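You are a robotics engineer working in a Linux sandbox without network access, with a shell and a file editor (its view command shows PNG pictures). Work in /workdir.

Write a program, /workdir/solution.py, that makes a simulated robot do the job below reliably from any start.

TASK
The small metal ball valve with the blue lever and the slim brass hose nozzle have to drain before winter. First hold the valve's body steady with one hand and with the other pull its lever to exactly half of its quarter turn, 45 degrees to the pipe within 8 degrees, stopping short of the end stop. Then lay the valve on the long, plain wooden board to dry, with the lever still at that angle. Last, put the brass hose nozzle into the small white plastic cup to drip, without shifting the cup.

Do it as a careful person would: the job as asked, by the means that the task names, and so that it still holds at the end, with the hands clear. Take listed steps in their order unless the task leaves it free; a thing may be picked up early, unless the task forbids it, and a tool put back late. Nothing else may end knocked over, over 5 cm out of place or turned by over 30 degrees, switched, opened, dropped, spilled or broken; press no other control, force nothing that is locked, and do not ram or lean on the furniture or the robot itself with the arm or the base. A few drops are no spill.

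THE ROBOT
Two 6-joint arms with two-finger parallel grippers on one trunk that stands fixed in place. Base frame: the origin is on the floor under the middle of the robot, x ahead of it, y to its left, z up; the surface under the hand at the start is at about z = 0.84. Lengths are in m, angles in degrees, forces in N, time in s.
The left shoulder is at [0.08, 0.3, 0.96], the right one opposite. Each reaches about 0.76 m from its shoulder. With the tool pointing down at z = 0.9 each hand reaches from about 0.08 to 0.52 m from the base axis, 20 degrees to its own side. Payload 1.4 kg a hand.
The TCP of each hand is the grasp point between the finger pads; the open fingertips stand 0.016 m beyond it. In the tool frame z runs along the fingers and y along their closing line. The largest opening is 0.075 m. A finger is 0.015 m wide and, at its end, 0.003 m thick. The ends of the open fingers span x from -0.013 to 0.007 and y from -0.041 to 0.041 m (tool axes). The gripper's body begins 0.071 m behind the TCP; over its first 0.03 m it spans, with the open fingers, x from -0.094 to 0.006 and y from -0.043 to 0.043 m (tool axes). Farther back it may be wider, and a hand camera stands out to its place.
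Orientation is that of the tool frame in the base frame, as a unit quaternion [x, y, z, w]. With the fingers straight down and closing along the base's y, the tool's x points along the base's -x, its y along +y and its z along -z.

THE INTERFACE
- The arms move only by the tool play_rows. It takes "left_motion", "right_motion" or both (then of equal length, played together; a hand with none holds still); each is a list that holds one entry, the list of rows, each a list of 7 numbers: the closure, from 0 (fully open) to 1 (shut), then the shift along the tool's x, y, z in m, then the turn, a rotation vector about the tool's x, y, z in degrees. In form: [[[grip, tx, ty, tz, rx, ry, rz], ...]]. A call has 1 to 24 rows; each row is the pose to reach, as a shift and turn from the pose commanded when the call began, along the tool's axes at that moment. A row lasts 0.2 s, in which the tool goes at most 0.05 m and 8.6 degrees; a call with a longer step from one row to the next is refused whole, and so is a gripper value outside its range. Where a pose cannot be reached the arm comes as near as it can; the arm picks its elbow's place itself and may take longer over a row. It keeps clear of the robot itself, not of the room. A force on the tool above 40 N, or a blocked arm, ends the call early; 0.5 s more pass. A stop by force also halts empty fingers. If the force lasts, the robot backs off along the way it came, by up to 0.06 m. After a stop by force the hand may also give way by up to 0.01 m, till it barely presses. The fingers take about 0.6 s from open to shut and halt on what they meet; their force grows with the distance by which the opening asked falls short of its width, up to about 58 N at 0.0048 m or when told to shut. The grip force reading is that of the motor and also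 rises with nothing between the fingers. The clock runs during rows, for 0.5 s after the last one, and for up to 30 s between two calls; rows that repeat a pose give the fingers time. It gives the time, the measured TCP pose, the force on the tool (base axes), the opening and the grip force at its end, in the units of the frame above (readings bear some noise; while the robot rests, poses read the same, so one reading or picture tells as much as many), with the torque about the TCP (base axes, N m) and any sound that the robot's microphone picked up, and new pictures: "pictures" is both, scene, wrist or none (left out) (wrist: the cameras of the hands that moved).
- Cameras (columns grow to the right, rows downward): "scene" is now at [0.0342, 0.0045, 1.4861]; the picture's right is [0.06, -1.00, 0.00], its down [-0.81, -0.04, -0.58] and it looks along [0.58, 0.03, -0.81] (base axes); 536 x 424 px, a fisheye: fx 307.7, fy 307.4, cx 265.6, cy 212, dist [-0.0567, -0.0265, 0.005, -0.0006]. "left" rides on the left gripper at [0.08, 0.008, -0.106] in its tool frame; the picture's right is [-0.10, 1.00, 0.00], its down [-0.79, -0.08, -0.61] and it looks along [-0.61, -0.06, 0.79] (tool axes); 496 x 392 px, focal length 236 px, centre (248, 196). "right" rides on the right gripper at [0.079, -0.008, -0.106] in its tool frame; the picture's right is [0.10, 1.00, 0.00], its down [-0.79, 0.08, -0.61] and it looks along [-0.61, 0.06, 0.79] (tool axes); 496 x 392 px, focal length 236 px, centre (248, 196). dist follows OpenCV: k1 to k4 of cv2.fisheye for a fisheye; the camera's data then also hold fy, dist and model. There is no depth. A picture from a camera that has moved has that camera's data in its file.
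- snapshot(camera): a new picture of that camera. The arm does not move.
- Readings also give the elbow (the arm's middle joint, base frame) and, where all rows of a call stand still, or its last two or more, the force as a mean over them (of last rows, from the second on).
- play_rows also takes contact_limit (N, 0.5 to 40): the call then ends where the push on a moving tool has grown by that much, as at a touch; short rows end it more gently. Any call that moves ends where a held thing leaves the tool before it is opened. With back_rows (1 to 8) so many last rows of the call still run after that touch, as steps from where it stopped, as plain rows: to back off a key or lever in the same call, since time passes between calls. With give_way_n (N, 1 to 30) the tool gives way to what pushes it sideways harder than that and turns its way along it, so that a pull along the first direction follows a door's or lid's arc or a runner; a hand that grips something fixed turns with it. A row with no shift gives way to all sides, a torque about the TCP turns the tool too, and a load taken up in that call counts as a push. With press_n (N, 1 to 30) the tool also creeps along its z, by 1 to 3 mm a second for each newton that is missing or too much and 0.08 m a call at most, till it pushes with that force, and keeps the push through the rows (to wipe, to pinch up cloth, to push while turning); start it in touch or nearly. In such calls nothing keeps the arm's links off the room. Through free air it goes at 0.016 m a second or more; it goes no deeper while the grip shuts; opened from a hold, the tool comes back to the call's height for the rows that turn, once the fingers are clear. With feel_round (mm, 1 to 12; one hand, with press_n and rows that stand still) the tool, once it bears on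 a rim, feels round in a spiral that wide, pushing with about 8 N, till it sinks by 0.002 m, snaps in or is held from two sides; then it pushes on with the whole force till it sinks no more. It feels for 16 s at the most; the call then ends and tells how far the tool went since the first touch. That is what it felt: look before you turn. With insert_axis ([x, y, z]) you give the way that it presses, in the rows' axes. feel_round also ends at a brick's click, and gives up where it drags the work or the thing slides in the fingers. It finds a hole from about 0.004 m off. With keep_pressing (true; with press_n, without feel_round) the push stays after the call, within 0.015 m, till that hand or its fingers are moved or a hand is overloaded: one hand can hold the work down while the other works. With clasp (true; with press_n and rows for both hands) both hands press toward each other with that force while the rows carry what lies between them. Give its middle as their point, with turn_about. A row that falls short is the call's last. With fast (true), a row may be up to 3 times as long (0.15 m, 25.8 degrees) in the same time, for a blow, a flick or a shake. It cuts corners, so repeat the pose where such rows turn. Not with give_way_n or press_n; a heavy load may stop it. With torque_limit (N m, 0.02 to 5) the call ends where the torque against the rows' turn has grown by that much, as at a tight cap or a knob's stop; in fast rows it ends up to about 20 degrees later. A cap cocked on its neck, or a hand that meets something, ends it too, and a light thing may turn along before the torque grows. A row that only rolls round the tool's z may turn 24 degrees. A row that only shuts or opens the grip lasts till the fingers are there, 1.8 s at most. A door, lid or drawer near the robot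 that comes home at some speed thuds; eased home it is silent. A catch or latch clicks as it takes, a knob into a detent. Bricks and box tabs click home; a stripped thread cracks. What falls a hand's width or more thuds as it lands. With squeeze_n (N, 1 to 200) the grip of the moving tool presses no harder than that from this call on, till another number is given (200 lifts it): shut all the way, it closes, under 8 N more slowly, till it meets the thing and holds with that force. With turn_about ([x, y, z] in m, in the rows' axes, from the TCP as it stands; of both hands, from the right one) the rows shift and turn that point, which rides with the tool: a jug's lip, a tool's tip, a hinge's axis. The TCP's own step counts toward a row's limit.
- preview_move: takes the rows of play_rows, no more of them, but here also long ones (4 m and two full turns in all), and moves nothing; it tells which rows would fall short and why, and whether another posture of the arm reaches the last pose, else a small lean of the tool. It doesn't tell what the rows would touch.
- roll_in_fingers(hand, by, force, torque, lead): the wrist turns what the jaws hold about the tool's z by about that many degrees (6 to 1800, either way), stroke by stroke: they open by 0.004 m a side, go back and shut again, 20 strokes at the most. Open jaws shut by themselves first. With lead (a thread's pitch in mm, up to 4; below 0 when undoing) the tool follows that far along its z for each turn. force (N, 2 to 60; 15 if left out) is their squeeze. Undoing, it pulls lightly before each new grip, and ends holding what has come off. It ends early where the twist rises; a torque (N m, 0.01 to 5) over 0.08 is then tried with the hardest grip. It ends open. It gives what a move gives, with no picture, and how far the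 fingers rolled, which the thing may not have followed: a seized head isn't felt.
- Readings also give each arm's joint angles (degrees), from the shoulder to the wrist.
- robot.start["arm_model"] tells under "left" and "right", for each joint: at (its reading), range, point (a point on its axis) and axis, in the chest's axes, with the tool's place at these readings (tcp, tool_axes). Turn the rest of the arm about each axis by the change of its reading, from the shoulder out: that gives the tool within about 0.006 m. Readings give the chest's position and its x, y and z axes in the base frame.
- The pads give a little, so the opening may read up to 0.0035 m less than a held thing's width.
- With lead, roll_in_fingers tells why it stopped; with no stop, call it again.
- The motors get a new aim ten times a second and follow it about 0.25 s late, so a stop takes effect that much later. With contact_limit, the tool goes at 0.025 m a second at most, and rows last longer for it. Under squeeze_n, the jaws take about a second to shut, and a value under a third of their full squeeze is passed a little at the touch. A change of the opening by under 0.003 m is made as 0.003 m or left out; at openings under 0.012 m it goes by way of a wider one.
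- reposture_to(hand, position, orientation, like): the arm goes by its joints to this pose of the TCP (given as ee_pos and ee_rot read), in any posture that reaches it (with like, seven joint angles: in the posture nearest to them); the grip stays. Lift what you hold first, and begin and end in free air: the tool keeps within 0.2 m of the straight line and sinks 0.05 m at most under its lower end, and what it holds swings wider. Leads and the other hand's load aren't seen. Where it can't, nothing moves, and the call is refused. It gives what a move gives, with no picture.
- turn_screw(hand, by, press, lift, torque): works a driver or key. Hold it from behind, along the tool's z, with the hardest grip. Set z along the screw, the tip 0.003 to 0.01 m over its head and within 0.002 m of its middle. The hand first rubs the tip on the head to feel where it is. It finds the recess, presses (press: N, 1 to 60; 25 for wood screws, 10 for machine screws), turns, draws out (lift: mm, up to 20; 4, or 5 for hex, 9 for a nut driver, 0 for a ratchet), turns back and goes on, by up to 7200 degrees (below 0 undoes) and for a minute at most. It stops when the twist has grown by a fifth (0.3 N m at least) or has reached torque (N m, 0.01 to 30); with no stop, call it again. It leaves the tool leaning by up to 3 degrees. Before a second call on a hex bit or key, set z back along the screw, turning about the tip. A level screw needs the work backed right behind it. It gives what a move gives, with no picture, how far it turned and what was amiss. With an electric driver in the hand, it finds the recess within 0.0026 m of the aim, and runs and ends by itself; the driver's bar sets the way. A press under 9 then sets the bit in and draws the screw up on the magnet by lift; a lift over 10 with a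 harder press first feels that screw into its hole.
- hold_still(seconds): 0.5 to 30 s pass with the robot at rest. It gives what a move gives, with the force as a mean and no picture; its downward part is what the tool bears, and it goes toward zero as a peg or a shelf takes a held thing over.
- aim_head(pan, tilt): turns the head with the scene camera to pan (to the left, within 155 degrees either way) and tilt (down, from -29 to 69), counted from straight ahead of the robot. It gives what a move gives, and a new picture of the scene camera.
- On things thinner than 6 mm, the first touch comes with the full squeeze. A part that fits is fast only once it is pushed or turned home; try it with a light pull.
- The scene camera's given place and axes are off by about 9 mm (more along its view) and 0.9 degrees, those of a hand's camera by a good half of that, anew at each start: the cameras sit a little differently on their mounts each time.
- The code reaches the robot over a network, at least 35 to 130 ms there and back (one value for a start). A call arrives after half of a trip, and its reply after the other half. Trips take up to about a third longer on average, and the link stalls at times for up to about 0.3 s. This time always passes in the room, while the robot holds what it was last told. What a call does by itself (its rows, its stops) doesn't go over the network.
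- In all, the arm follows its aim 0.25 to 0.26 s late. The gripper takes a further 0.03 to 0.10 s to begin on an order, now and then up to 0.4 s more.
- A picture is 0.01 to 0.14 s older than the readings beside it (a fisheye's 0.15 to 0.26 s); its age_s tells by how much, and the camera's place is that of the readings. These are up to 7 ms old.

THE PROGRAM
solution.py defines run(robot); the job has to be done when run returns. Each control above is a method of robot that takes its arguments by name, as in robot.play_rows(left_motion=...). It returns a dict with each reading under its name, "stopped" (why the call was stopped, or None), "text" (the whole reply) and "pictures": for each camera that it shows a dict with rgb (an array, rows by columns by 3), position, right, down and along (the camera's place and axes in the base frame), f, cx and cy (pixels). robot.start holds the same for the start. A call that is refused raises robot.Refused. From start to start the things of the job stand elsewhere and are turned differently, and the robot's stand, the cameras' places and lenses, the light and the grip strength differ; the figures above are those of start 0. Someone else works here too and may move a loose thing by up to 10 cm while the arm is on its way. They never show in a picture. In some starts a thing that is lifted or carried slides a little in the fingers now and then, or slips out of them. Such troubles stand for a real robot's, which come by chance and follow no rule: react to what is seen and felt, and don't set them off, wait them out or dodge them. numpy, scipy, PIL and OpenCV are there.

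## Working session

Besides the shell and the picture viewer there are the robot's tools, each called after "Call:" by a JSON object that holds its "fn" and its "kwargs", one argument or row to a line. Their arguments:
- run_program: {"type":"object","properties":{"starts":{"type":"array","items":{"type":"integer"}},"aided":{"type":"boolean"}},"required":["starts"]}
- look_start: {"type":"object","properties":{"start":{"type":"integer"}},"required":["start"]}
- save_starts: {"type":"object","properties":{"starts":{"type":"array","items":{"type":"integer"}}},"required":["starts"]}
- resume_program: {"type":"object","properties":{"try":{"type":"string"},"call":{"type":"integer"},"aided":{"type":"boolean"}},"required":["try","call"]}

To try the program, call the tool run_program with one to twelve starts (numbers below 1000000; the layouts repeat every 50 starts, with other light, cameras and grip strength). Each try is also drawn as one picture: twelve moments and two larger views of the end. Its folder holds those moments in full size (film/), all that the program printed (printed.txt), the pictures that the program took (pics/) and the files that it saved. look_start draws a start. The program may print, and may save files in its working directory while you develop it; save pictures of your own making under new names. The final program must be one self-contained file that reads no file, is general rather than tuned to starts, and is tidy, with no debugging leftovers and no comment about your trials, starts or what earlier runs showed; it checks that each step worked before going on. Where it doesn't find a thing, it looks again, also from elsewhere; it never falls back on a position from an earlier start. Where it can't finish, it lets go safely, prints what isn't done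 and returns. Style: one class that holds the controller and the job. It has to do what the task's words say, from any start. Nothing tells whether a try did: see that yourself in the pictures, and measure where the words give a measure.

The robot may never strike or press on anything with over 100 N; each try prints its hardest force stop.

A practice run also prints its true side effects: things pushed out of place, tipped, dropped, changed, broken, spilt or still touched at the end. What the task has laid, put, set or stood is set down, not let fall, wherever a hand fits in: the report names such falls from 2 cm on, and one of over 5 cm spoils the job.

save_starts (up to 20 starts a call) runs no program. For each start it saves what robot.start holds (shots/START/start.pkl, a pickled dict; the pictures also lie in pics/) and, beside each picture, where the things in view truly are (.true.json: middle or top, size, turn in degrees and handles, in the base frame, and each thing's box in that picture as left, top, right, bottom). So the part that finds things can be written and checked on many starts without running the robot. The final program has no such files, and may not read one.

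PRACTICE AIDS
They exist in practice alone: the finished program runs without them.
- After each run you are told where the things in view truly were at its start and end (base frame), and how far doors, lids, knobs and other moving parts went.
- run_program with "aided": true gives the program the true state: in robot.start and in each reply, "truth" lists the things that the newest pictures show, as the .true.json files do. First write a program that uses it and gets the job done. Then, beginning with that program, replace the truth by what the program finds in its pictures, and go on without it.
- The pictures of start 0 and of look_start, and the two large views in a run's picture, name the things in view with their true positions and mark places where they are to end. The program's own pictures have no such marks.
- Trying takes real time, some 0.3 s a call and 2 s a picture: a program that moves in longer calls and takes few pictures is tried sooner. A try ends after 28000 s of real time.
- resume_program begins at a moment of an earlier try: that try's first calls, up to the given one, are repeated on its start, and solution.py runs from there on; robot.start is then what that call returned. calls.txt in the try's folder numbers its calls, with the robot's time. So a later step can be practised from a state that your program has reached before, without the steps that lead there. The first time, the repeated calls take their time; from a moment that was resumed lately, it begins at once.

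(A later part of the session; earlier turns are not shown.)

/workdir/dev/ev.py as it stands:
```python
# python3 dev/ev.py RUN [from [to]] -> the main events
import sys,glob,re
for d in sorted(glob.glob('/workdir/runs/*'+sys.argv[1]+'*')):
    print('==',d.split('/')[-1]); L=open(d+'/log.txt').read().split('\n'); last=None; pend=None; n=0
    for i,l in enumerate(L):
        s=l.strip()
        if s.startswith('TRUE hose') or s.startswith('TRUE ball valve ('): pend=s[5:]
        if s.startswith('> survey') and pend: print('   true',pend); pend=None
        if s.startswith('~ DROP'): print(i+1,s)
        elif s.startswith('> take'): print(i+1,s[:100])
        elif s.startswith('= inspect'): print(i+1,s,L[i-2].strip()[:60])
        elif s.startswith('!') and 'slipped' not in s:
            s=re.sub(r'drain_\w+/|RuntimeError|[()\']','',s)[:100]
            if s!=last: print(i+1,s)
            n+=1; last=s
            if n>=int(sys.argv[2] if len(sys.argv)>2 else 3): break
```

```bash
cd /workdir && python3 dev/ev.py 033_ 6
```

```text
== 033_start17
   true hose nozzle ([0.667, 0.04, 0.882], -49.0, 0)
38 > take <nozzle left c0.04 o75 D [0 0 63|160 55 180]> [675 31 841|0 -1 -1] t=34 #22
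55 ~ DROP at row 3
   true hose nozzle ([0.572, 0.022, 0.85], -80.0, 98)
78 = inspect True fit18 nozzle 0.63 [613 34 858|15 83 176] d [-13, -2, 3]
87 > take <nozzle left c2.64 o52 D [-16 -2 56|-132 67 -135]> [611 32 862|19 82 -180] t=89 #57
91 ! pick/take: the nozzle is not where it was
   true hose nozzle ([0.663, 0.009, 0.85], 100.0, 98)
111 = inspect True fit27 nozzle 0.57 [703 9 864|15 82 -169] d [-14, 0, -6]
121 > take <nozzle left c6.33 o52 - [-13 -2 56|-8 -51 -158]> [702 8 865|4 82 -179] t=133 #79
144 = inspect True fit37 nozzle 0.55 [702 10 865|14 81 -169] d [-14, -1, -6]
161 > take <nozzle right c6.44 o52 - [-13 2 56|8 -51 158]> [701 3 840|2 83 177] t=185 #103
187 ~ DROP at row 2
195 ! recover/grip: a move was stopped: stopped in row 4 right hand: the arm was blocked; the commanded 
198 ! recover/grip: a move was stopped: stopped in row 3 right hand: the force on the tool passed its li
201 ! recover/grip: a move was stopped: stopped in row 4 right hand: the arm was blocked; the commanded 
   true hose nozzle ([0.684, 0.01, 0.85], 129.0, 98)
219 = inspect True fit52 nozzle 0.59 [715 31 868|30 81 177] d [-28, 2, -3]
229 > take <nozzle left c14.06 o75 - [-12 -2 56|-30 -37 -121]> [725 28 862|33 80 179] t=291 #150
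   true hose nozzle ([0.41, -0.219, 0.85], 138.0, 98)
285 = inspect True fit62 nozzle 0.56 [436 -257 853|-47 85 173] d [-42, 2, -1]
294 > take <nozzle right c2.76 o75 D [-14 0 56|155 60 149]> [443 -258 849|-40 83 -180] t=371 #188
307 ! pick/take: the fingers missed the nozzle
== 033_start18
   true hose nozzle ([0.693, 0.114, 0.882], -71.0, 0)
38 > take <nozzle left c0.31 o75 D [0 0 63|140 60 180]> [701 109 845|0 -2 2] t=28 #20
55 ~ DROP at row 7
   true hose nozzle ([0.51, 0.859, 0.013], 56.0, 98)
89 = inspect False fit21 nozzle 0.18 [712 14 873|-105 81 174] d [67, -68, 3]
90 ! survey: the nozzle is not in sight
122 = inspect False fit32 nozzle 0.21 [612 211 841|151 78 174] d [24, 65, -4]
155 = inspect False fit43 nozzle 0.21 [600 200 840|165 82 175] d [14, 64, -2]
188 = inspect False fit54 nozzle 0.24 [600 200 838|165 83 174] d [15, 64, -3]
221 = inspect False fit65 nozzle 0.23 [600 200 840|165 82 174] d [14, 64, -2]
254 = inspect False fit76 nozzle 0.26 [601 200 839|165 83 175] d [16, 64, -3]
== 033_start19
   true hose nozzle ([0.566, -0.06, 0.882], -10.0, 0)
39 > take <nozzle left c0.02 o75 D [0 0 63|160 50 -180]> [579 -56 830|0 2 1] t=35 #24
56 ~ DROP at row 1
   true hose nozzle ([0.487, -0.04, 0.85], -120.0, 98)
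80 = inspect True fit18 nozzle 0.56 [530 -44 865|-15 82 -175] d [-1, 11, -5]
87 ! pick/find: the nozzle is not where it was
109 = inspect True fit27 nozzle 0.55 [530 -44 865|-15 81 -176] d [0, 0, -6]
126 > take <nozzle right c7.30 o75 - [-13 4 23|74 43 84]> [521 -53 854|-20 83 -179] t=150 #86
132 ! pick/take: the nozzle is not where it was
152 = inspect True fit40 nozzle 0.60 [520 -56 852|-32 85 170] d [6, 22, -2]
176 > take <nozzle right c7.29 o75 - [-14 4 23|101 42 103]> [526 -48 856|-20 82 180] t=222 #121
202 ~ DROP at row 2
   true hose nozzle ([0.522, 0.017, 0.85], -105.0, 98)
231 = inspect False fit59 cup 0.15 [630 68 859|0 -1 0] d [66, -54, 19]
249 = inspect True fit70 nozzle 0.59 [564 19 866|-15 80 178] d [15, 28, 3]
257 = inspect False fit72 cup 0.21 [470 195 818|0 3 3] d [-50, 6, -22]
266 > take <nozzle right c3.29 o75 D [-14 0 56|155 60 149]> [558 4 850|-12 84 -177] t=385 #187
278 ! pick/take/settle: a move was stopped: stopped in row 2 right hand: the arm was blocked hand on som
   true hose nozzle ([0.521, 0.015, 0.85], -102.0, 98)
298 = inspect False fit83 cup 0.20 [472 186 816|0 -1 -2] d [-50, -1, -24]
316 = inspect True fit94 nozzle 0.53 [566 19 859|0 81 -173] d [14, 26, -3]
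324 = inspect False fit96 cup 0.21 [505 257 821|0 0 2] d [-16, 67, -19]
333 > take <nozzle left c4.49 o75 D [-14 0 56|-130 41 -112]> [567 14 865|-8 82 -178] t=494 #240
346 ! pick/take/settle: a move was stopped: stopped in row 3 left hand: the arm was blocked hand on some
366 = inspect False fit108 cup 0.20 [475 193 823|0 0 1] d [-43, 6, -17]
389 = inspect True fit120 nozzle 0.56 [566 20 865|-1 79 -173] d [4, 7, 0]
397 = inspect False fit122 cup 0.22 [464 190 820|0 2 0] d [-53, 2, -20]
406 > take <nozzle right c4.86 o75 D [-14 0 56|155 60 149]> [559 5 849|-8 83 -177] t=631 #309
417 ! pick/take/settle: a move was stopped: stopped in row 2 right hand: the arm was blocked hand on som
   true hose nozzle ([0.521, 0.015, 0.85], -101.0, 98)
442 = inspect False fit134 cup 0.21 [489 256 814|0 1 3] d [-27, 65, -26]
460 = inspect True fit145 nozzle 0.51 [567 19 859|-1 81 -172] d [19, 32, -4]
474 = inspect False fit149 cup 0.31 [273 15 839|0 -1 -4] d [1, -67, -1]
481 ! pick/find: the nozzle is not where it was
== 033_start21
   true hose nozzle ([0.636, 0.079, 0.882], -6.0, 0)
37 > take <nozzle left c0.00 o75 D [0 0 63|140 50 180]> [641 67 842|0 1 2] t=28 #18
54 ~ DROP at row 7
   true hose nozzle ([0.564, 0.189, 0.85], -163.0, 98)
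77 = inspect True fit17 nozzle 0.62 [581 145 865|-61 80 -174] d [-11, -4, -6]
86 > take <nozzle left c4.12 o52 - [-11 3 7|-33 -82 -163]> [580 142 859|-67 82 180] t=74 #48
103 ~ DROP at row 1
   true hose nozzle ([0.582, 0.222, 0.85], -36.0, 98)
125 = inspect True fit27 nozzle 0.60 [616 195 867|-30 81 -174] d [-23, 1, -4]
134 > take <nozzle left c5.76 o75 - [-10 0 57|41 -51 127]> [612 192 865|-37 82 180] t=129 #75
149 ! pick/take: the fingers missed the nozzle
   true hose nozzle ([0.6, 0.225, 0.85], -7.0, 98)
179 = inspect True fit47 nozzle 0.66 [640 212 858|-15 83 173] d [-4, -11, 2]
189 > take <nozzle left c3.45 o75 - [-6 0 24|0 -63 180]> [645 212 852|-8 85 -180] t=176 #106
   true hose nozzle ([0.458, -0.03, 0.85], -27.0, 98)
239 = inspect True fit59 nozzle 0.60 [492 -59 864|-30 84 178] d [-16, -23, -5]
248 > take <nozzle right c0.52 o75 D [-14 0 56|180 63 180]> [491 -63 854|-28 83 -179] t=257 #144
   true hose nozzle ([0.462, -0.047, 0.85], -94.0, 98)
289 = inspect False fit73 cup 0.32 [392 -466 830|0 -6 -7] d [-47, -38, -11]
307 = inspect True fit84 nozzle 0.64 [498 -64 871|-15 82 178] d [-9, -26, 1]
321 = inspect False fit88 cup 0.30 [362 -470 821|0 6 0] d [-14, -26, -19]
330 > take <nozzle right c1.26 o75 D [-14 0 56|139 51 127]> [498 -70 854|-12 83 -178] t=391 #200
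   true hose nozzle ([0.48, -0.088, 0.85], -142.0, 98)
363 = inspect False fit100 cup 0.23 [509 -194 847|0 -2 -1] d [-11, 18, 7]
379 = inspect True fit109 nozzle 0.60 [494 -134 849|-60 84 -178] d [-10, -20, -
387 = inspect False fit111 cup 0.20 [508 -186 849|0 -2 -2] d [-11, 20, 9]
396 > take <nozzle right c1.06 o75 D [-13 0 56|-142 68 -137]> [493 -136 858|-62 82 180] t=489 #246
441 ! stand_nozzle: the nozzle does not go into the cup
   true hose nozzle ([0.486, -0.091, 0.85], -125.0, 98)
481 = inspect False fit128 cup 0.20 [510 -195 832|0 -1 0] d [-13, 20, -8]
497 = inspect True fit137 nozzle 0.62 [511 -129 850|-45 86 180] d [-25, -6, -3]
505 = inspect False fit139 cup 0.22 [505 -240 822|0 0 -3] d [-10, -58, -18]
514 > take <nozzle right c0.52 o75 D [-14 0 56|-180 63 -180]> [511 -132 854|-45 83 180] t=639 #322
   true hose nozzle ([0.535, -0.125, 0.959], -24.0, 20)
   true hose nozzle ([0.45, -0.34, 0.85], 5.0, 98)
636 = inspect False fit170 cup 0.24 [419 -490 841|0 3 4] d [-38, -62, 1]
639 ! drain_nozzle: the nozzle is not in the cup
== 033_start23
   true hose nozzle ([0.611, -0.015, 0.882], 10.0, 0)
36 > take <nozzle left c0.01 o75 D [0 0 63|150 50 180]> [616 -28 838|0 1 -1] t=29 #18
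53 ~ DROP at row 2
   true hose nozzle ([0.535, 0.0, 0.85], 165.0, 98)
76 = inspect True fit18 nozzle 0.64 [573 -12 861|-15 81 178] d [1, 0, 5]
86 > take <nozzle left c3.42 o75 - [-8 0 39|0 -63 180]> [572 -16 861|-13 83 -179] t=81 #52
103 ~ DROP at row 5
   true hose nozzle ([0.513, 0.002, 0.86], 58.0, 82)
125 = inspect True fit31 nozzle 0.54 [549 -15 870|-13 85 -173] d [-5, -3, 2]
150 > take <nozzle right c3.34 o52 - [-10 1 24|-12 -73 -176]> [554 -22 856|-20 82 180] t=162 #90
   true hose nozzle ([0.423, -0.207, 0.85], 177.0, 98)
204 = inspect True fit45 nozzle 0.56 [435 -162 865|74 83 174] d [10, -4, -4]
213 > take <nozzle right c1.36 o75 D [-14 0 56|-180 63 -180]> [426 -173 851|81 83 180] t=259 #132
   true hose nozzle ([0.613, 0.121, 0.887], -81.0, 0)
== 033_start24
   true hose nozzle ([0.666, -0.06, 0.882], 109.0, 0)
51 > take <nozzle right c3.02 o75 - [0 0 63|-160 55 180]> [679 -68 840|0 0 0] t=52 #25
68 ~ DROP at row 1
   true hose nozzle ([0.599, -0.109, 0.85], 135.0, 98)
88 = inspect True fit20 nozzle 0.62 [632 -91 850|45 83 -176] d [-14, -12, -6]
98 > take <nozzle right c3.40 o75 - [-8 0 39|0 -63 180]> [622 -87 846|41 85 179] t=103 #56
115 ~ DROP at row 1
   true hose nozzle ([0.619, -0.208, 0.85], 172.0, 97)
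138 = inspect True fit33 nozzle 0.63 [659 -223 855|-15 82 173] d [-5, -17, 0]
148 > take <nozzle right c3.40 o75 - [-8 0 39|0 -63 180]> [654 -216 846|-8 87 179] t=180 #89
   true hose nozzle ([0.45, -0.115, 0.85], -168.0, 98)
201 = inspect True fit45 nozzle 0.61 [492 -124 861|15 82 -176] d [-13, -50, 5]
210 > take <nozzle left c0.64 o75 D [-14 0 56|-180 63 -180]> [488 -101 860|10 82 176] t=272 #131
223 ! pick/take: the fingers missed the nozzle
   true hose nozzle ([0.48, -0.113, 0.85], -170.0, 98)
243 = inspect True fit56 nozzle 0.62 [521 -122 854|-1 84 171] d [-12, -58, -1]
253 > take <nozzle right c3.12 o75 - [-8 0 39|0 -83 -180]> [515 -116 852|8 84 -180] t=318 #159
   true hose nozzle ([0.454, -0.082, 0.85], -157.0, 98)
308 = inspect True fit68 nozzle 0.59 [493 -62 859|14 83 170] d [-7, -56, 4]
317 > take <nozzle left c0.83 o75 D [-14 0 56|-180 63 -180]> [492 -59 855|25 82 -179] t=402 #199
364 ! stand_nozzle: the nozzle does not go into the cup
   true hose nozzle ([0.455, -0.085, 0.85], -159.0, 98)
413 = inspect True fit87 nozzle 0.61 [493 -65 857|31 84 -172] d [-11, -64, 2]
422 > take <nozzle left c1.22 o75 D [-14 0 56|180 63 180]> [491 -65 861|23 83 -180] t=505 #264
   true hose nozzle ([0.629, 0.13, 0.887], 126.0, 0)
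```

```bash
cd /workdir && sed -n 126,135p runs/033_start19/log.txt | cut -c1-170; echo ...; sed -n 176,228p runs/033_start19/log.txt | cut -c1-170
```

```text
    > take <nozzle right c7.30 o75 - [-13 4 23|74 43 84]> [521 -53 854|-20 83 -179] t=150 #86
      travel r [491 -56 927|-66 7 -169] miss [-2, 0, -10] clear 12 #87
      fit32 nozzle 0.40 [522 -56 858|-20 84 -177] d [1, -3, 5]
      head_error [-0.013, 0.02, 0.0] [522 -56 856|-23 82 180]
      settle r [496 -55 893|-68 8 -170] miss [-1, 0, -3] clear 7 #91
      fit33 nozzle 0.32 [524 -59 857|-20 84 -177] d [2, -3, -1]
      ! drain_nozzle/pick/take: RuntimeError('the nozzle is not where it was')
> recover t=155 #92
  grip r 0.075
  travel r [330 -360 1030|180 10 180] miss [6, 0, 4] clear 176 #97
...
    > take <nozzle right c7.29 o75 - [-14 4 23|101 42 103]> [526 -48 856|-20 82 180] t=222 #121
      travel r [487 -37 930|-68 -13 -168] miss [0, -2, 3] clear 25 #123
      fit46 nozzle 0.59 [522 -57 852|-18 86 -176] d [-3, -6, -1]
      head_error [-0.015, 0.021, 0.0] [522 -57 856|-22 82 -180]
      settle r [493 -49 889|-70 -10 -171] miss [0, 0, 0] clear 10 #127
      fit47 nozzle 0.54 [525 -60 856|-19 85 -176] d [3, -3, 4]
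      head_error [-0.017, 0.024, 0.0] [524 -60 856|-23 82 180]
         TRUE ball valve ([0.501, -0.102, 0.862], -59.0, 0)
         TRUE ball valve ([0.501, -0.103, 0.862], -58.0, 1)
      settle r [501 -55 869|-71 -11 -171] miss [-2, -1, -3] clear 1 #131
      fit48 nozzle 0.45 [525 -61 856|-19 84 -177] d [1, -1, -1]
      head_error [-0.018, 0.025, 0.0] [525 -61 856|-23 82 -180]
         TRUE ball valve ([0.503, -0.105, 0.863], -59.0, 4)
      settle r [501 -55 868|-71 -12 -170] miss [0, -1, 1] clear 3 #133
      ~ heard: thud, thud
         TRUE ball valve ([0.507, -0.125, 0.862], -78.0, 0)
         TRUE oak shelf board ([0.468, 0.084, 0.85], -180.0, 0)
         TRUE hose nozzle ([0.491, -0.023, 0.851], -164.0, 97)
         TRUE mixing cup ([0.004, 0.845, 0.059], 168.0, 65)
      grip r 0.0268
         TRUE hose nozzle ([0.491, -0.021, 0.897], -163.0, 96)
         TRUE mixing cup ([-0.15, 1.039, 0.036], 32.0, 90)
         TRUE mixing cup ([-0.15, 1.039, 0.036], 16.0, 90)
      fit49 nozzle 0.43 [506 -64 901|-126 81 124] d [-4, 14, -7]
      hold [-16 4 6|166 84 -179] 0.0268
  = choose_spot [386 -159 856|-110 82 -180]
  ~ DROP at row 2
     TRUE hose nozzle ([0.522, 0.017, 0.85], -105.0, 97)
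     TRUE hose nozzle ([0.522, 0.017, 0.85], -105.0, 98)
  ! drain_nozzle: RuntimeError('the nozzle slipped')
> recover t=264 #139
  grip r 0.04
  travel r [330 -360 1030|180 10 180] miss [0, 1, 2] clear 174 #143
> drain_nozzle t=275 #143
  > nozzle_in_cup t=275 #143
    > survey cup t=275 #143
      fit50 cup 0.27 [783 -253 840|0 0 0] d [33, -13, 0]
      fit51 cup 0.26 [512 189 840|12 0 0] d [-52, 67, 0]
      fit52 cup 0.28 [784 -254 840|0 0 0] d [34, -14, 0]
      fit53 cup 0.29 [522 190 840|-6 0 0] d [10, 1, 0]
      fit54 cup 0.27 [786 -254 840|0 0 0] d [36, -14, 0]
      fit55 cup 0.25 [513 182 840|-12 0 0] d [-9, -8, 0]
      > inspect cup [564 122 840|0 0 0] t=281 #149
        travel l [503 204 989|-89 -21 -172] miss [-4, 5, 0] clear 63 #150
        fit56 cup 0.23 [502 229 839|0 -1 1] d [-20, 39, -1]
        travel l [330 360 1030|180 10 180] miss [6, -6, -2] clear 169 #152
        travel l [544 136 989|-89 -21 -172] miss [-6, 5, 1] clear 60 #153
        fit57 cup 0.16 [522 172 830|0 1 3] d [-41, 49, -10]
        travel l [330 360 1030|180 10 180] miss [4, -4, -5] clear 167 #155
        travel l [503 221 986|62 -5 163] miss [-4, 3, 1] clear 61 #157
        fit58 cup 0.20 [504 217 843|0 1 -3] d [-17, 29, 3]
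        travel l [330 360 1030|180 10 180] miss [6, 1, -4] clear 168 #160
        travel l [544 153 986|62 -5 163] miss [-5, 5, 6] clear 57 #162
```

```bash
cd /workdir && sed -n 248,284p runs/033_start21/log.txt | cut -c1-170; echo; sed -n 317,372p runs/033_start24/log.txt | cut -c1-170
```

```text
    > take <nozzle right c0.52 o75 D [-14 0 56|180 63 180]> [491 -63 854|-28 83 -179] t=257 #144
      travel r [417 -21 917|-30 -34 -180] miss [0, 1, 3] clear 52 #145
      fit61 nozzle 0.61 [494 -64 853|-28 83 -179] d [3, -1, -1]
      head_error [0.006, -0.014, 0.0] [494 -64 856|-30 82 -180]
      settle r [432 -29 880|-30 -34 -180] miss [0, 0, 1] clear 21 #147
      fit62 nozzle 0.59 [495 -64 853|-28 83 -179] d [1, 1, 0]
      head_error [0.005, -0.014, 0.0] [495 -64 856|-30 82 180]
      settle r [445 -35 860|-30 -34 -180] miss [0, -1, 0] clear 0 #149
      fit63 nozzle 0.59 [496 -63 853|-28 83 -178] d [1, 1, 0]
      head_error [0.005, -0.015, 0.0] [496 -63 856|-30 82 -180]
      settle r [446 -34 860|-30 -34 -180] miss [-1, -1, 0] clear 0 #150
         TRUE hose nozzle ([0.467, -0.037, 0.85], -109.0, 98)
      grip r 0.0
      ! drain_nozzle/pick/take: RuntimeError('the fingers missed the nozzle')
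> recover t=264 #151
     TRUE hose nozzle ([0.463, -0.047, 0.85], -95.0, 98)
  grip r 0.04
     TRUE hose nozzle ([0.462, -0.047, 0.85], -94.0, 98)
  travel r [330 -360 1030|180 10 180] miss [0, 0, -4] clear 123 #156
> drain_nozzle t=276 #156
  > nozzle_in_cup t=276 #156
    > survey cup t=276 #156
      fit64 cup 0.27 [784 -122 840|0 0 0] d [34, 38, 0]
      fit65 cup 0.24 [425 -386 840|30 0 0] d [-11, 38, 0]
      fit66 cup 0.31 [519 376 840|0 0 0] d [9, -24, 0]
      fit67 cup 0.30 [379 -444 840|6 0 0] d [-45, -58, 0]
      fit68 cup 0.29 [511 -216 840|0 0 0] d [1, 24, 0]
      fit69 cup 0.22 [421 -393 840|6 0 0] d [42, 51, 0]
      > inspect cup [436 -424 840|0 0 0] t=282 #162
        travel r [377 -436 990|-86 -18 -178] miss [-3, 1, 4] clear 68 #163
        fit70 cup 0.28 [386 -499 841|0 -1 0] d [6, -55, 1]
        travel r [330 -360 1030|180 10 180] miss [1, -1, -8] clear 104 #165
        travel r [433 -415 990|-86 -18 -178] miss [-3, 1, 6] clear 69 #166
        fit71 cup 0.29 [409 -467 821|0 0 0] d [-26, -43, -19]
        travel r [330 -360 1030|180 10 180] miss [5, -2, -2] clear 107 #168
        travel r [342 -396 973|-111 -33 -152] miss [-3, 0, 0] clear 57 #169
        fit72 cup 0.29 [361 -466 832|0 5 0] d [-16, -21, -8]

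    > take <nozzle left c0.83 o75 D [-14 0 56|-180 63 -180]> [492 -59 855|25 82 -179] t=402 #199
      travel l [413 -94 916|23 -35 -180] miss [-2, -1, 2] clear 51 #200
      fit70 nozzle 0.57 [493 -59 860|25 82 180] d [2, 0, 5]
      head_error [-0.006, -0.032, 0.0] [493 -59 856|25 82 -180]
      settle l [428 -89 887|25 -35 180] miss [1, 0, 3] clear 29 #204
      fit71 nozzle 0.58 [493 -60 860|25 83 180] d [0, -1, 0]
      head_error [-0.006, -0.031, 0.0] [493 -60 856|25 82 180]
      settle l [441 -84 866|25 -34 180] miss [0, -1, 0] clear 6 #207
      fit72 nozzle 0.58 [494 -60 859|25 83 179] d [1, 0, -1]
      head_error [-0.007, -0.031, 0.0] [494 -60 856|25 82 180]
      settle l [442 -84 866|25 -34 180] miss [-1, -1, 0] clear 6 #208
         TRUE hose nozzle ([0.456, -0.083, 0.85], -152.0, 98)
      grip l 0.0185
         TRUE hose nozzle ([0.452, -0.079, 0.88], -133.0, 97)
      fit73 nozzle 0.55 [492 -56 889|41 82 -165] d [1, 0, 2]
      hold [-12 -1 58|175 62 174] 0.0185
  > stand_nozzle t=413 #211
       TRUE hose nozzle ([0.577, 0.128, 0.98], 112.0, 40)
       TRUE hose nozzle ([0.598, 0.26, 0.977], 128.0, 4)
    travel l [591 266 1000|124 57 175] miss [0, 2, -7] clear 28 #213
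    fit74 nozzle 0.42 [594 263 934|-51 2 -2] d [-1, 2, 1]
    hold [-9 -2 58|174 59 173] 0.0185
    fit75 cup 0.33 [605 209 883|0 2 4] d [-20, -17, 43]
    > confirm_cup t=421 #215
      fit76 cup 0.55 [628 221 840|0 0 0] d [38, -19, 0]
       TRUE hose nozzle ([0.627, 0.225, 0.986], 118.0, 5)
       TRUE hose nozzle ([0.628, 0.224, 0.972], 118.0, 5)
    settle l [621 232 989|112 59 173] miss [0, 0, -2] clear 23 #218
       TRUE hose nozzle ([0.628, 0.223, 0.972], 118.0, 5)
    fit77 cup 0.14 [607 221 849|0 5 1] d [-16, -4, 8]
    > confirm_cup t=425 #219
      fit78 cup 0.56 [628 221 840|0 0 0] d [38, -19, 0]
    settle l [621 232 984|112 59 173] miss [0, 0, 3] clear 23 #220
    fit79 cup 0.11 [629 215 842|0 0 1] d [3, -10, 2]
    > confirm_cup t=425 #221
      fit80 cup 0.56 [628 221 840|0 0 0] d [38, -19, 0]
       TRUE hose nozzle ([0.638, 0.217, 0.95], 117.0, 7)
       TRUE mixing cup ([0.62, 0.182, 0.873], 44.0, 0)
       TRUE hose nozzle ([0.638, 0.218, 0.95], 117.0, 7)
       TRUE hose nozzle ([0.637, 0.219, 0.95], 116.0, 7)
       TRUE hose nozzle ([0.636, 0.22, 0.95], 116.0, 7)
       TRUE hose nozzle ([0.634, 0.22, 0.95], 116.0, 10)
       TRUE hose nozzle ([0.634, 0.224, 0.949], 116.0, 11)
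       TRUE hose nozzle ([0.632, 0.226, 0.949], 115.0, 14)
       TRUE hose nozzle ([0.607, 0.224, 0.885], 115.0, 25)
       TRUE mixing cup ([0.623, 0.138, 0.873], 33.0, 0)
    settle l [621 232 943|112 59 173] miss [-21, 3, -47] clear -26 #230
    ! drain_nozzle/stand_nozzle: RuntimeError('the nozzle does not go into the cup')
> recover t=435 #230
     TRUE hose nozzle ([0.605, 0.223, 0.884], 114.0, 31)
     TRUE mixing cup ([0.623, 0.135, 0.873], 32.0, 0)
  ~ left hand out of reach, approached as far as the arm can: row 18 (row 18: joint 4 at its end (1 is at the shoulder); short by 0.009 m and 3.0 degrees)
     TRUE hose nozzle ([0.549, 0.093, 0.915], 89.0, 9)
     TRUE mixing cup ([0.624, 0.13, 0.873], 37.0, 0)
  > reposture left [534 104 941|90 22 175] t=440 #232
       TRUE hose nozzle ([0.53, 0.1, 0.903], 89.0, 8)
```

```bash
cd /workdir && cat dev/full.py; python3 dev/full.py 033_start24 75 77 61 62; for d in runs/0[23]*; do [ -f $d/log.txt ] && awk -v d=$d '/> stand_nozzle/{n=0;s=""} /^    fit[0-9]+ cup/{n++; s=s" "$3"("$(NF-2)$(NF-1)$NF")"; if(n==3) print d, s}' $d/log.txt; done | cut -c6- | tail -50
```

```text
# python3 dev/full.py run idx... -> whole pictures with the fit
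import sys; sys.argv=sys.argv; exec(open('/workdir/dev/fits.py').read().split("if __name__")[0])
t=[]
for a in sys.argv[1:]:
    if '_' in a: R=load(a); run=a; continue
    r=R[int(a)]; p=pic(r); M=shape(r['name'],r['lever'] if r['name']=='valve' else 0)
    im=p['rgb'].copy(); im[...,1][~r['free']]//=2; im=np.ascontiguousarray(im)
    for q in outline(p,M,inv(p['pose'])@r['pose'])[1]: cv2.circle(im,(int(q[0]),int(q[1])),0,(255,0,255),-1)
    if r['poses'] is not None:
        for q in outline(p,M,inv(p['pose'])@r['poses'][len(r['poses'])//2])[1]: cv2.circle(im,(int(q[0]),int(q[1])),0,(0,255,0),-1)
    im=cv2.resize(im,(536,424)); cv2.putText(im,f"{run} {a} {r['score']:.2f}",(3,15),0,.5,(255,0,0),1,16); t.append(im[...,::-1])
sheet(t,3)
020_start0  0.65([-15,-33,0]) 0.64([-14,-26,0]) 0.64([-15,-26,1])
020_start1  0.68([27,22,0]) 0.68([26,10,0]) 0.68([26,10,0])
020_start4  0.69([35,-21,1]) 0.67([32,-12,0]) 0.68([30,-12,1])
020_start4  0.68([32,-12,1]) 0.69([31,-12,1]) 0.66([32,-12,0])
020_start5  0.73([26,3,1]) 0.70([21,-18,0]) 0.70([21,-18,0])
020_start7  0.69([-9,-36,0]) 0.71([-2,-17,1]) 0.66([-2,-18,1])
020_start9  0.66([26,0,0]) 0.66([-27,20,1]) 0.67([-27,20,1])
020_start9  0.41([-26,20,0]) 0.37([15,8,0]) 0.52([-26,24,1])
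026_start10  0.73([-40,10,1]) 0.70([34,9,0]) 0.70([28,6,1])
026_start13  0.59([12,25,0]) 0.61([26,37,1]) 0.62([27,36,0])
026_start22  0.68([34,13,0]) 0.70([31,-3,0]) 0.68([30,0,0])
026_start4  0.69([35,-21,1]) 0.67([29,-15,1]) 0.66([19,-17,1])
026_start7  0.68([-9,-36,1]) 0.69([-9,-20,1]) 0.71([-12,-22,1])
026_start8  0.76([-37,-32,1]) 0.75([37,-34,1]) 0.76([35,0,1])
027_start10  0.65([-40,10,0]) 0.66([34,9,0]) 0.71([27,6,0])
027_start10  0.57([-5,6,15]) 0.32([-5,-8,0]) 0.34([-1,-2,1])
027_start4  0.63([35,-21,1]) 0.65([29,-18,1]) 0.64([32,-17,1])
027_start4  0.47([4,6,8]) 0.10([1,0,-1]) 0.29([1,-1,-1])
027_start7  0.60([-6,-4,0]) 0.34([0,-3,0]) 0.33([-1,0,0])
027_start8  0.73([-37,-32,1]) 0.74([31,-34,0]) 0.74([38,26,1])
027_start8  0.45([0,-8,14]) 0.50([0,-3,-2]) 0.49([0,-1,0])
028_start10  0.69([-39,10,0]) 0.67([33,8,1]) 0.65([28,5,1])
028_start4  0.48([-3,-1,9]) 0.21([8,0,11]) 0.17([3,-2,-3])
028_start7  0.63([-7,-4,0]) 0.51([0,-2,-1]) 0.50([0,0,1])
028_start8  0.42([0,-2,12]) 0.14([-8,9,6]) 0.35([1,-4,-1])
029_start11  0.55([18,1,1]) 0.55([28,-9,1]) 0.55([28,-9,1])
029_start12  0.64([-24,13,1]) 0.66([38,16,1]) 0.65([-37,17,1])
029_start12  0.67([-34,13,1]) 0.67([-34,13,1]) 0.66([-34,13,1])
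029_start15  0.69([-4,35,0]) 0.71([-14,-39,0]) 0.67([-14,-39,0])
029_start16  0.71([29,17,0]) 0.72([15,11,1]) 0.73([18,6,1])
029_start16  0.73([30,-6,1]) 0.74([30,-6,1]) 0.73([30,-6,1])
032_start17  0.59([1,24,0]) 0.55([2,24,0]) 0.60([1,23,0])
032_start18  0.67([-19,38,1]) 0.71([-24,30,1]) 0.64([-24,29,1])
032_start19  0.65([8,-31,0]) 0.66([8,-31,0]) 0.75([8,-31,0])
032_start21  0.69([28,-8,-1]) 0.71([-39,3,0]) 0.69([36,2,0])
032_start23  0.65([16,-38,0]) 0.65([15,-37,0]) 0.66([15,-38,1])
032_start24  0.66([30,33,-1]) 0.68([39,17,0]) 0.68([40,17,0])
033_start17  0.57([4,26,0]) 0.60([2,23,0]) 0.59([2,24,0])
033_start17  0.54([-31,-29,2]) 0.54([0,-4,0]) 0.57([0,-1,0])
033_start18  0.66([-20,38,1]) 0.65([-20,38,1]) 0.67([-20,37,1])
033_start19  0.64([-24,-24,0]) 0.70([-23,-24,0]) 0.72([-31,-34,0])
033_start21  0.66([31,-15,-1]) 0.65([-28,12,1]) 0.29([33,34,0])
033_start21  0.20([0,25,13]) 0.27([-38,29,0]) 0.32([-8,35,0])
033_start21  0.29([43,14,21]) 0.42([21,-25,0]) 0.21([-41,-25,0])
033_start21  0.19([-4,-6,12]) 0.22([-16,-15,-8]) 0.23([-15,-14,-9])
033_start23  0.57([7,-3,17]) 0.62([1,4,0]) 0.62([1,1,0])
033_start24  0.69([30,33,0]) 0.68([40,19,-1]) 0.69([36,24,0])
033_start24  0.33([-20,-17,43]) 0.14([-16,-4,8]) 0.11([3,-10,2])
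033_start24  0.40([-15,-42,2]) 0.18([-1,-6,1]) 0.27([-2,-4,-2])
```

View /workdir/pics/m.png

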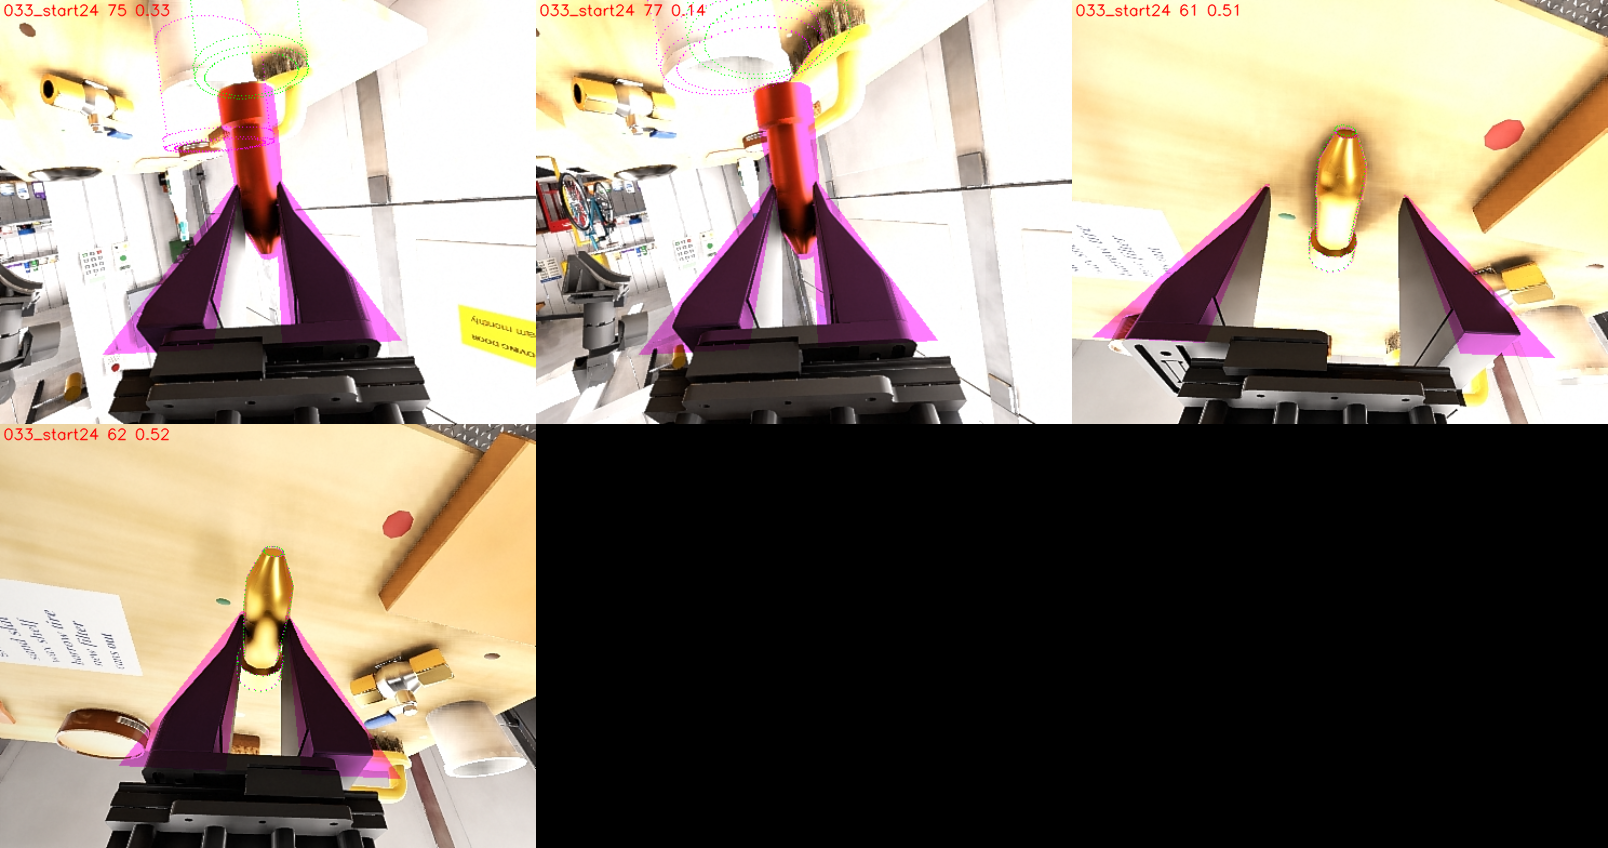

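```bash
cd /workdir && sed -n 86,104p runs/033_start21/log.txt | cut -c1-150; echo ..; sed -n 134,152p runs/033_start21/log.txt | cut -c1-150; grep -n "TRUE mixing" runs/033_start21/log.txt | head; echo; sed -n 161,204p runs/033_start17/log.txt | cut -c1-150;  grep -n "TRUE mixing" runs/033_start17/log.txt | head
```

```text
    > take <nozzle left c4.12 o52 - [-11 3 7|-33 -82 -163]> [580 142 859|-67 82 180] t=74 #48
      travel l [556 156 929|109 15 163] miss [3, 1, 6] clear 29 #49
      fit19 nozzle 0.62 [580 144 858|-67 82 180] d [0, 2, 0]
      head_error [-0.001, -0.0, 0.0] [580 144 856|-67 82 -180]
      settle l [565 154 891|109 14 164] miss [1, 0, 1] clear 17 #51
      fit20 nozzle 0.53 [580 147 858|-67 84 180] d [-1, 3, 1]
      head_error [0.0, -0.003, 0.0] [579 147 856|-67 82 -180]
      settle l [573 153 868|109 13 164] miss [1, -1, -3] clear 0 #54
      fit21 nozzle 0.54 [580 149 857|-67 85 179] d [0, 2, 0]
      head_error [0.0, -0.005, 0.0] [580 149 856|-66 82 -180]
      settle l [574 155 868|110 11 164] miss [1, -1, 0] clear 3 #56
         TRUE hose nozzle ([0.563, 0.189, 0.85], -164.0, 97)
      grip l 0.0289
         TRUE hose nozzle ([0.563, 0.19, 0.896], -166.0, 98)
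      fit22 nozzle 0.52 [577 149 903|-74 82 176] d [0, 3, -2]
      hold [-12 3 4|-21 -85 -175] 0.0286
  = choose_spot [411 -99 856|-110 82 -180]
  ~ DROP at row 1
     TRUE hose nozzle ([0.582, 0.222, 0.85], -33.0, 98)
..
    > take <nozzle left c5.76 o75 - [-10 0 57|41 -51 127]> [612 192 865|-37 82 180] t=129 #75
      travel l [538 229 923|173 35 180] miss [-4, 1, -3] clear 42 #76
      fit29 nozzle 0.51 [611 194 864|-37 83 179] d [-2, 2, 0]
      head_error [0.006, -0.004, 0.0] [610 194 856|-36 82 180]
      settle l [550 229 888|174 34 179] miss [1, -1, 0] clear 11 #78
      fit30 nozzle 0.52 [610 196 863|-37 83 179] d [-1, 2, -1]
      head_error [0.007, -0.006, 0.0] [610 196 856|-36 82 180]
      settle l [563 230 866|174 34 179] miss [0, -2, 0] clear 6 #80
      fit31 nozzle 0.54 [611 199 862|-37 82 179] d [1, 3, -1]
      head_error [0.006, -0.008, 0.0] [611 199 856|-36 82 180]
      settle l [564 232 865|174 35 180] miss [0, 0, 1] clear 6 #82
      ~ heard: thud
         TRUE hose nozzle ([0.6, 0.225, 0.85], -7.0, 98)
         TRUE mixing cup ([1.034, 0.708, 0.041], 13.0, 95)
      grip l 0.0
      ! drain_nozzle/pick/take: RuntimeError('the fingers missed the nozzle')
> recover t=136 #83
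     TRUE mixing cup ([1.025, 0.709, 0.033], -24.0, 90)
  grip l 0.04
5:   TRUE mixing cup ([0.606, 0.226, 0.873], -143.0, 0)
105:     TRUE mixing cup ([0.632, 0.25, 0.873], -128.0, 0)
147:         TRUE mixing cup ([1.034, 0.708, 0.041], 13.0, 95)
151:     TRUE mixing cup ([1.025, 0.709, 0.033], -24.0, 90)

    > take <nozzle right c6.44 o52 - [-13 2 56|8 -51 158]> [701 3 840|2 83 177] t=185 #103
      travel r [612 -20 895|-168 46 169] miss [4, 6, 8] clear 23 #104
      fit42 nozzle 0.40 [712 4 839|1 85 176] d [11, 1, 0]
      head_error [-0.013, 0.017, 0.0] [712 4 856|5 82 180]
      settle r [640 -11 865|-168 44 169] miss [2, 0, 4] clear 8 #109
      fit43 nozzle 0.36 [715 7 843|0 85 175] d [3, 3, 4]
      head_error [-0.015, 0.014, 0.0] [715 7 856|5 82 180]
      ~ right hand out of reach, approached as far as the arm can: row 7 (row 7: the arm is stretched; short by 0.005 m and 0.0 degrees)
      ~ right hand out of reach, approached as far as the arm can: row 3 (row 3: the arm is stretched; short by 0.011 m and 1.0 degrees)
      ~ right hand out of reach, approached as far as the arm can: row 2 (row 2: the arm is stretched; short by 0.01 m and 1.0 degrees)
      ~ right hand out of reach, approached as far as the arm can: row 1 (row 1: the arm is stretched; short by 0.003 m and 0.0 degrees)
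      ~ right hand out of reach, approached as far as the arm can: row 1 (row 1: the arm is stretched; short by 0.007 m and 0.0 degrees)
      settle r [658 0 851|-168 43 169] miss [-2, 0, -3] clear -12 #117
      fit44 nozzle 0.37 [715 8 843|0 86 174] d [-1, 1, 1]
      head_error [-0.015, 0.013, 0.0] [714 8 856|5 82 180]
      ~ right hand out of reach, approached as far as the arm can: row 1 (row 1: the arm is stretched; short by 0.008 m and 2.0 degrees)
      ~ right hand out of reach, approached as far as the arm can: row 3 (row 3: the arm is stretched; short by 0.013 m and 2.0 degrees)
      ~ right hand out of reach, approached as far as the arm can: row 1 (row 1: the arm is stretched; short by 0.008 m and 0.0 degrees)
      settle r [658 1 852|-168 43 169] miss [0, -1, -4] clear -12 #122
         TRUE hose nozzle ([0.665, 0.0, 0.851], 114.0, 98)
      grip r 0.0189
      ~ right hand out of reach, approached as far as the arm can: row 2 (row 2: the arm is stretched; short by 0.008 m and 0.0 degrees)
         TRUE hose nozzle ([0.664, 0.0, 0.851], 114.0, 98)
      fit45 nozzle 0.32 [716 21 849|14 83 171] d [0, 3, 6]
      hold [-6 3 58|-14 -50 -173] 0.0189
  = choose_spot [441 -143 856|10 82 180]
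  ~ DROP at row 2
     TRUE hose nozzle ([0.66, -0.001, 0.85], 113.0, 98)
  ~ STOP stopped in row 3 (right hand): the arm was blocked (hand on something outside); the commanded pose is now the measured one
  ~ STOP stopped in row 4 (right hand): the arm was blocked; the commanded pose is now the measured one
     TRUE hose nozzle ([0.684, 0.01, 0.85], 129.0, 98)
  ! drain_nozzle: RuntimeError('the nozzle slipped')
> recover t=246 #128
  ~ STOP stopped in row 4 (right hand): the arm was blocked; the commanded pose is now the measured one
  ! recover/grip: RuntimeError('a move was stopped: stopped in row 4 (right hand): the arm was blocked; the commanded pose is now the measured one')
> recover t=249 #130
  ~ STOP stopped in row 3 (right hand): the force on the tool passed its limit at 40 N (the readings are from after the stop); the commanded pose is n
  ! recover/grip: RuntimeError('a move was stopped: stopped in row 3 (right hand): the force on the tool passed its limit at 40 N (the readings are fr
> recover t=251 #132
  ~ STOP stopped in row 4 (right hand): the arm was blocked; the commanded pose is now the measured one
  ! recover/grip: RuntimeError('a move was stopped: stopped in row 4 (right hand): the arm was blocked; the commanded pose is now the measured one')
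> drain_nozzle t=254 #134
  > nozzle_in_cup t=254 #134
    > survey cup t=254 #134
5:   TRUE mixing cup ([0.578, 0.188, 0.873], -154.0, 0)
534:       TRUE mixing cup ([0.574, 0.186, 0.873], -154.0, 0)
537:       TRUE mixing cup ([0.572, 0.185, 0.873], -153.0, 0)
540:       TRUE mixing cup ([0.566, 0.185, 0.873], -152.0, 0)
544:         TRUE mixing cup ([0.565, 0.188, 0.873], -150.0, 0)
```

```bash
cd /workdir && sed -n 498,552p runs/033_start17/log.txt | cut -c1-130; sed -n 205,270p runs/033_start23/log.txt | grep -v head_error | cut -c1-130 | tail -42
```

```text
      grip l 0.0179
         TRUE hose nozzle ([0.422, -0.144, 0.881], -122.0, 97)
      fit110 nozzle 0.58 [462 -139 897|18 81 -172] d [4, 1, 0]
      hold [-14 -1 60|172 65 171] 0.0179
  > stand_nozzle t=633 #330
       TRUE hose nozzle ([0.557, 0.092, 0.975], 89.0, 43)
       TRUE hose nozzle ([0.587, 0.261, 0.973], 114.0, 3)
    travel l [580 270 1002|112 60 173] miss [1, 2, -9] clear 25 #332
    fit111 nozzle 0.46 [583 269 933|-61 9 -1] d [0, 2, 1]
    hold [-13 -1 59|173 68 172] 0.0179
    fit112 cup 0.54 [578 190 842|0 0 -1] d [-31, -29, 2]
       TRUE hose nozzle ([0.578, 0.19, 0.977], 113.0, 2)
    settle l [573 199 993|113 63 174] miss [-2, 1, 4] clear 34 #335
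    fit113 cup 0.54 [578 186 842|0 0 -1] d [0, -4, 0]
       TRUE hose nozzle ([0.578, 0.184, 0.971], 113.0, 2)
    settle l [572 195 988|113 63 174] miss [-1, 0, 3] clear 29 #337
    fit114 cup 0.57 [578 186 842|0 0 -1] d [0, -1, 0]
       TRUE hose nozzle ([0.58, 0.183, 0.939], 113.0, 2)
       TRUE hose nozzle ([0.58, 0.183, 0.927], 113.0, 2)
    settle l [572 194 946|113 63 174] miss [0, -1, -1] clear -1 #340
    > lower [572 194 906|113 63 174] t=647 #340
      . [571.5, 194.8, 927.0]
         TRUE hose nozzle ([0.579, 0.183, 0.909], 113.0, 2)
      . [573.4, 194.8, 915.4]
         TRUE hose nozzle ([0.58, 0.183, 0.897], 113.0, 2)
      . [572.5, 194.7, 911.3]
         TRUE hose nozzle ([0.58, 0.183, 0.893], 113.0, 2)
      . [573.2, 194.3, 907.9]
         TRUE hose nozzle ([0.58, 0.183, 0.89], 113.0, 2)
      . [575.6, 194.2, 906.9]
         TRUE hose nozzle ([0.583, 0.183, 0.889], 113.0, 2)
      . [576.9, 193.3, 907.1]
         TRUE hose nozzle ([0.585, 0.182, 0.889], 113.0, 4)
      . [577.0, 193.8, 907.7]
         TRUE hose nozzle ([0.585, 0.182, 0.89], 112.0, 6)
       TRUE hose nozzle ([0.586, 0.181, 0.887], 115.0, 0)
       TRUE mixing cup ([0.574, 0.186, 0.873], -154.0, 0)
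    grip l 0.0228
       TRUE hose nozzle ([0.583, 0.18, 0.887], 116.0, 0)
       TRUE mixing cup ([0.572, 0.185, 0.873], -153.0, 0)
    grip l 0.0315
       TRUE hose nozzle ([0.578, 0.181, 0.887], 117.0, 0)
       TRUE mixing cup ([0.566, 0.185, 0.873], -152.0, 0)
  > nozzle_in_cup t=660 #350
    > survey cup t=660 #350
         TRUE hose nozzle ([0.577, 0.184, 0.887], 119.0, 0)
         TRUE mixing cup ([0.565, 0.188, 0.873], -150.0, 0)
      travel l [330 360 1030|180 10 180] miss [0, -3, 1] clear 173 #351
      fit115 cup 0.49 [596 219 840|0 0 0] d [6, -21, 0]
    board[416 80 840|77 0 0] valve[608 -48 840|-52 0 0] cup[596 219 840|0 0 0] nozzle[587 186 849|-62 1 4]
  = nozzle_in_cup True
  > stand_nozzle t=267 #141
       TRUE hose nozzle ([0.499, -0.093, 0.95], -134.0, 59)
       TRUE hose nozzle ([0.569, 0.077, 0.97], -81.0, 4)
    travel r [559 79 999|-126 68 -176] miss [-2, -4, 1] clear 36 #143
    fit51 nozzle 0.50 [568 89 942|50 -5 0] d [1, 1, 0]
    hold [-13 0 60|-177 61 -177] 0.0179
       TRUE hose nozzle ([0.569, 0.077, 0.971], -81.0, 4)
    fit52 cup 0.57 [609 127 857|0 -2 1] d [7, -3, 17]
       TRUE hose nozzle ([0.612, 0.116, 0.983], -81.0, 4)
       TRUE hose nozzle ([0.61, 0.115, 0.966], -81.0, 3)
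       TRUE hose nozzle ([0.609, 0.114, 0.968], -81.0, 3)
       TRUE hose nozzle ([0.61, 0.115, 0.982], -81.0, 4)
       TRUE hose nozzle ([0.609, 0.115, 0.972], -81.0, 3)
    settle r [597 113 1007|-126 66 -176] miss [0, 0, -2] clear 39 #150
    fit53 cup 0.62 [609 130 858|0 -2 1] d [1, 4, 0]
    settle r [596 116 1002|-126 66 -176] miss [0, -3, 2] clear 39 #151
    fit54 cup 0.62 [609 130 858|0 -2 1] d [1, 1, 0]
       TRUE hose nozzle ([0.61, 0.117, 0.942], -81.0, 1)
       TRUE hose nozzle ([0.611, 0.119, 0.937], -81.0, 1)
       TRUE hose nozzle ([0.609, 0.117, 0.924], -81.0, 1)
       TRUE hose nozzle ([0.609, 0.118, 0.926], -81.0, 1)
    settle r [597 117 962|-126 63 -177] miss [-1, 0, -4] clear -6 #156
    > lower [597 117 922|-126 63 -177] t=287 #156
      . [599.2, 117.6, 948.3]
         TRUE hose nozzle ([0.611, 0.119, 0.916], -81.0, 1)
      . [598.1, 118.0, 934.3]
         TRUE hose nozzle ([0.61, 0.118, 0.903], -81.0, 1)
      . [596.4, 116.6, 924.2]
         TRUE hose nozzle ([0.609, 0.117, 0.892], -81.0, 1)
      . [596.5, 117.4, 922.5]
         TRUE hose nozzle ([0.609, 0.117, 0.891], -81.0, 1)
      . [598.3, 118.0, 920.0]
         TRUE hose nozzle ([0.611, 0.119, 0.888], -81.0, 1)
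      . [600.0, 118.9, 919.3]
         TRUE hose nozzle ([0.612, 0.12, 0.888], -81.0, 2)
       TRUE hose nozzle ([0.613, 0.121, 0.887], -81.0, 0)
    grip r 0.023
    grip r 0.032
  > nozzle_in_cup t=299 #165
    > survey cup t=299 #165
      travel r [330 -360 1030|180 10 180] miss [4, 0, 3] clear 175 #167
      fit55 cup 0.44 [601 129 840|0 0 0] d [11, -31, 0]
```

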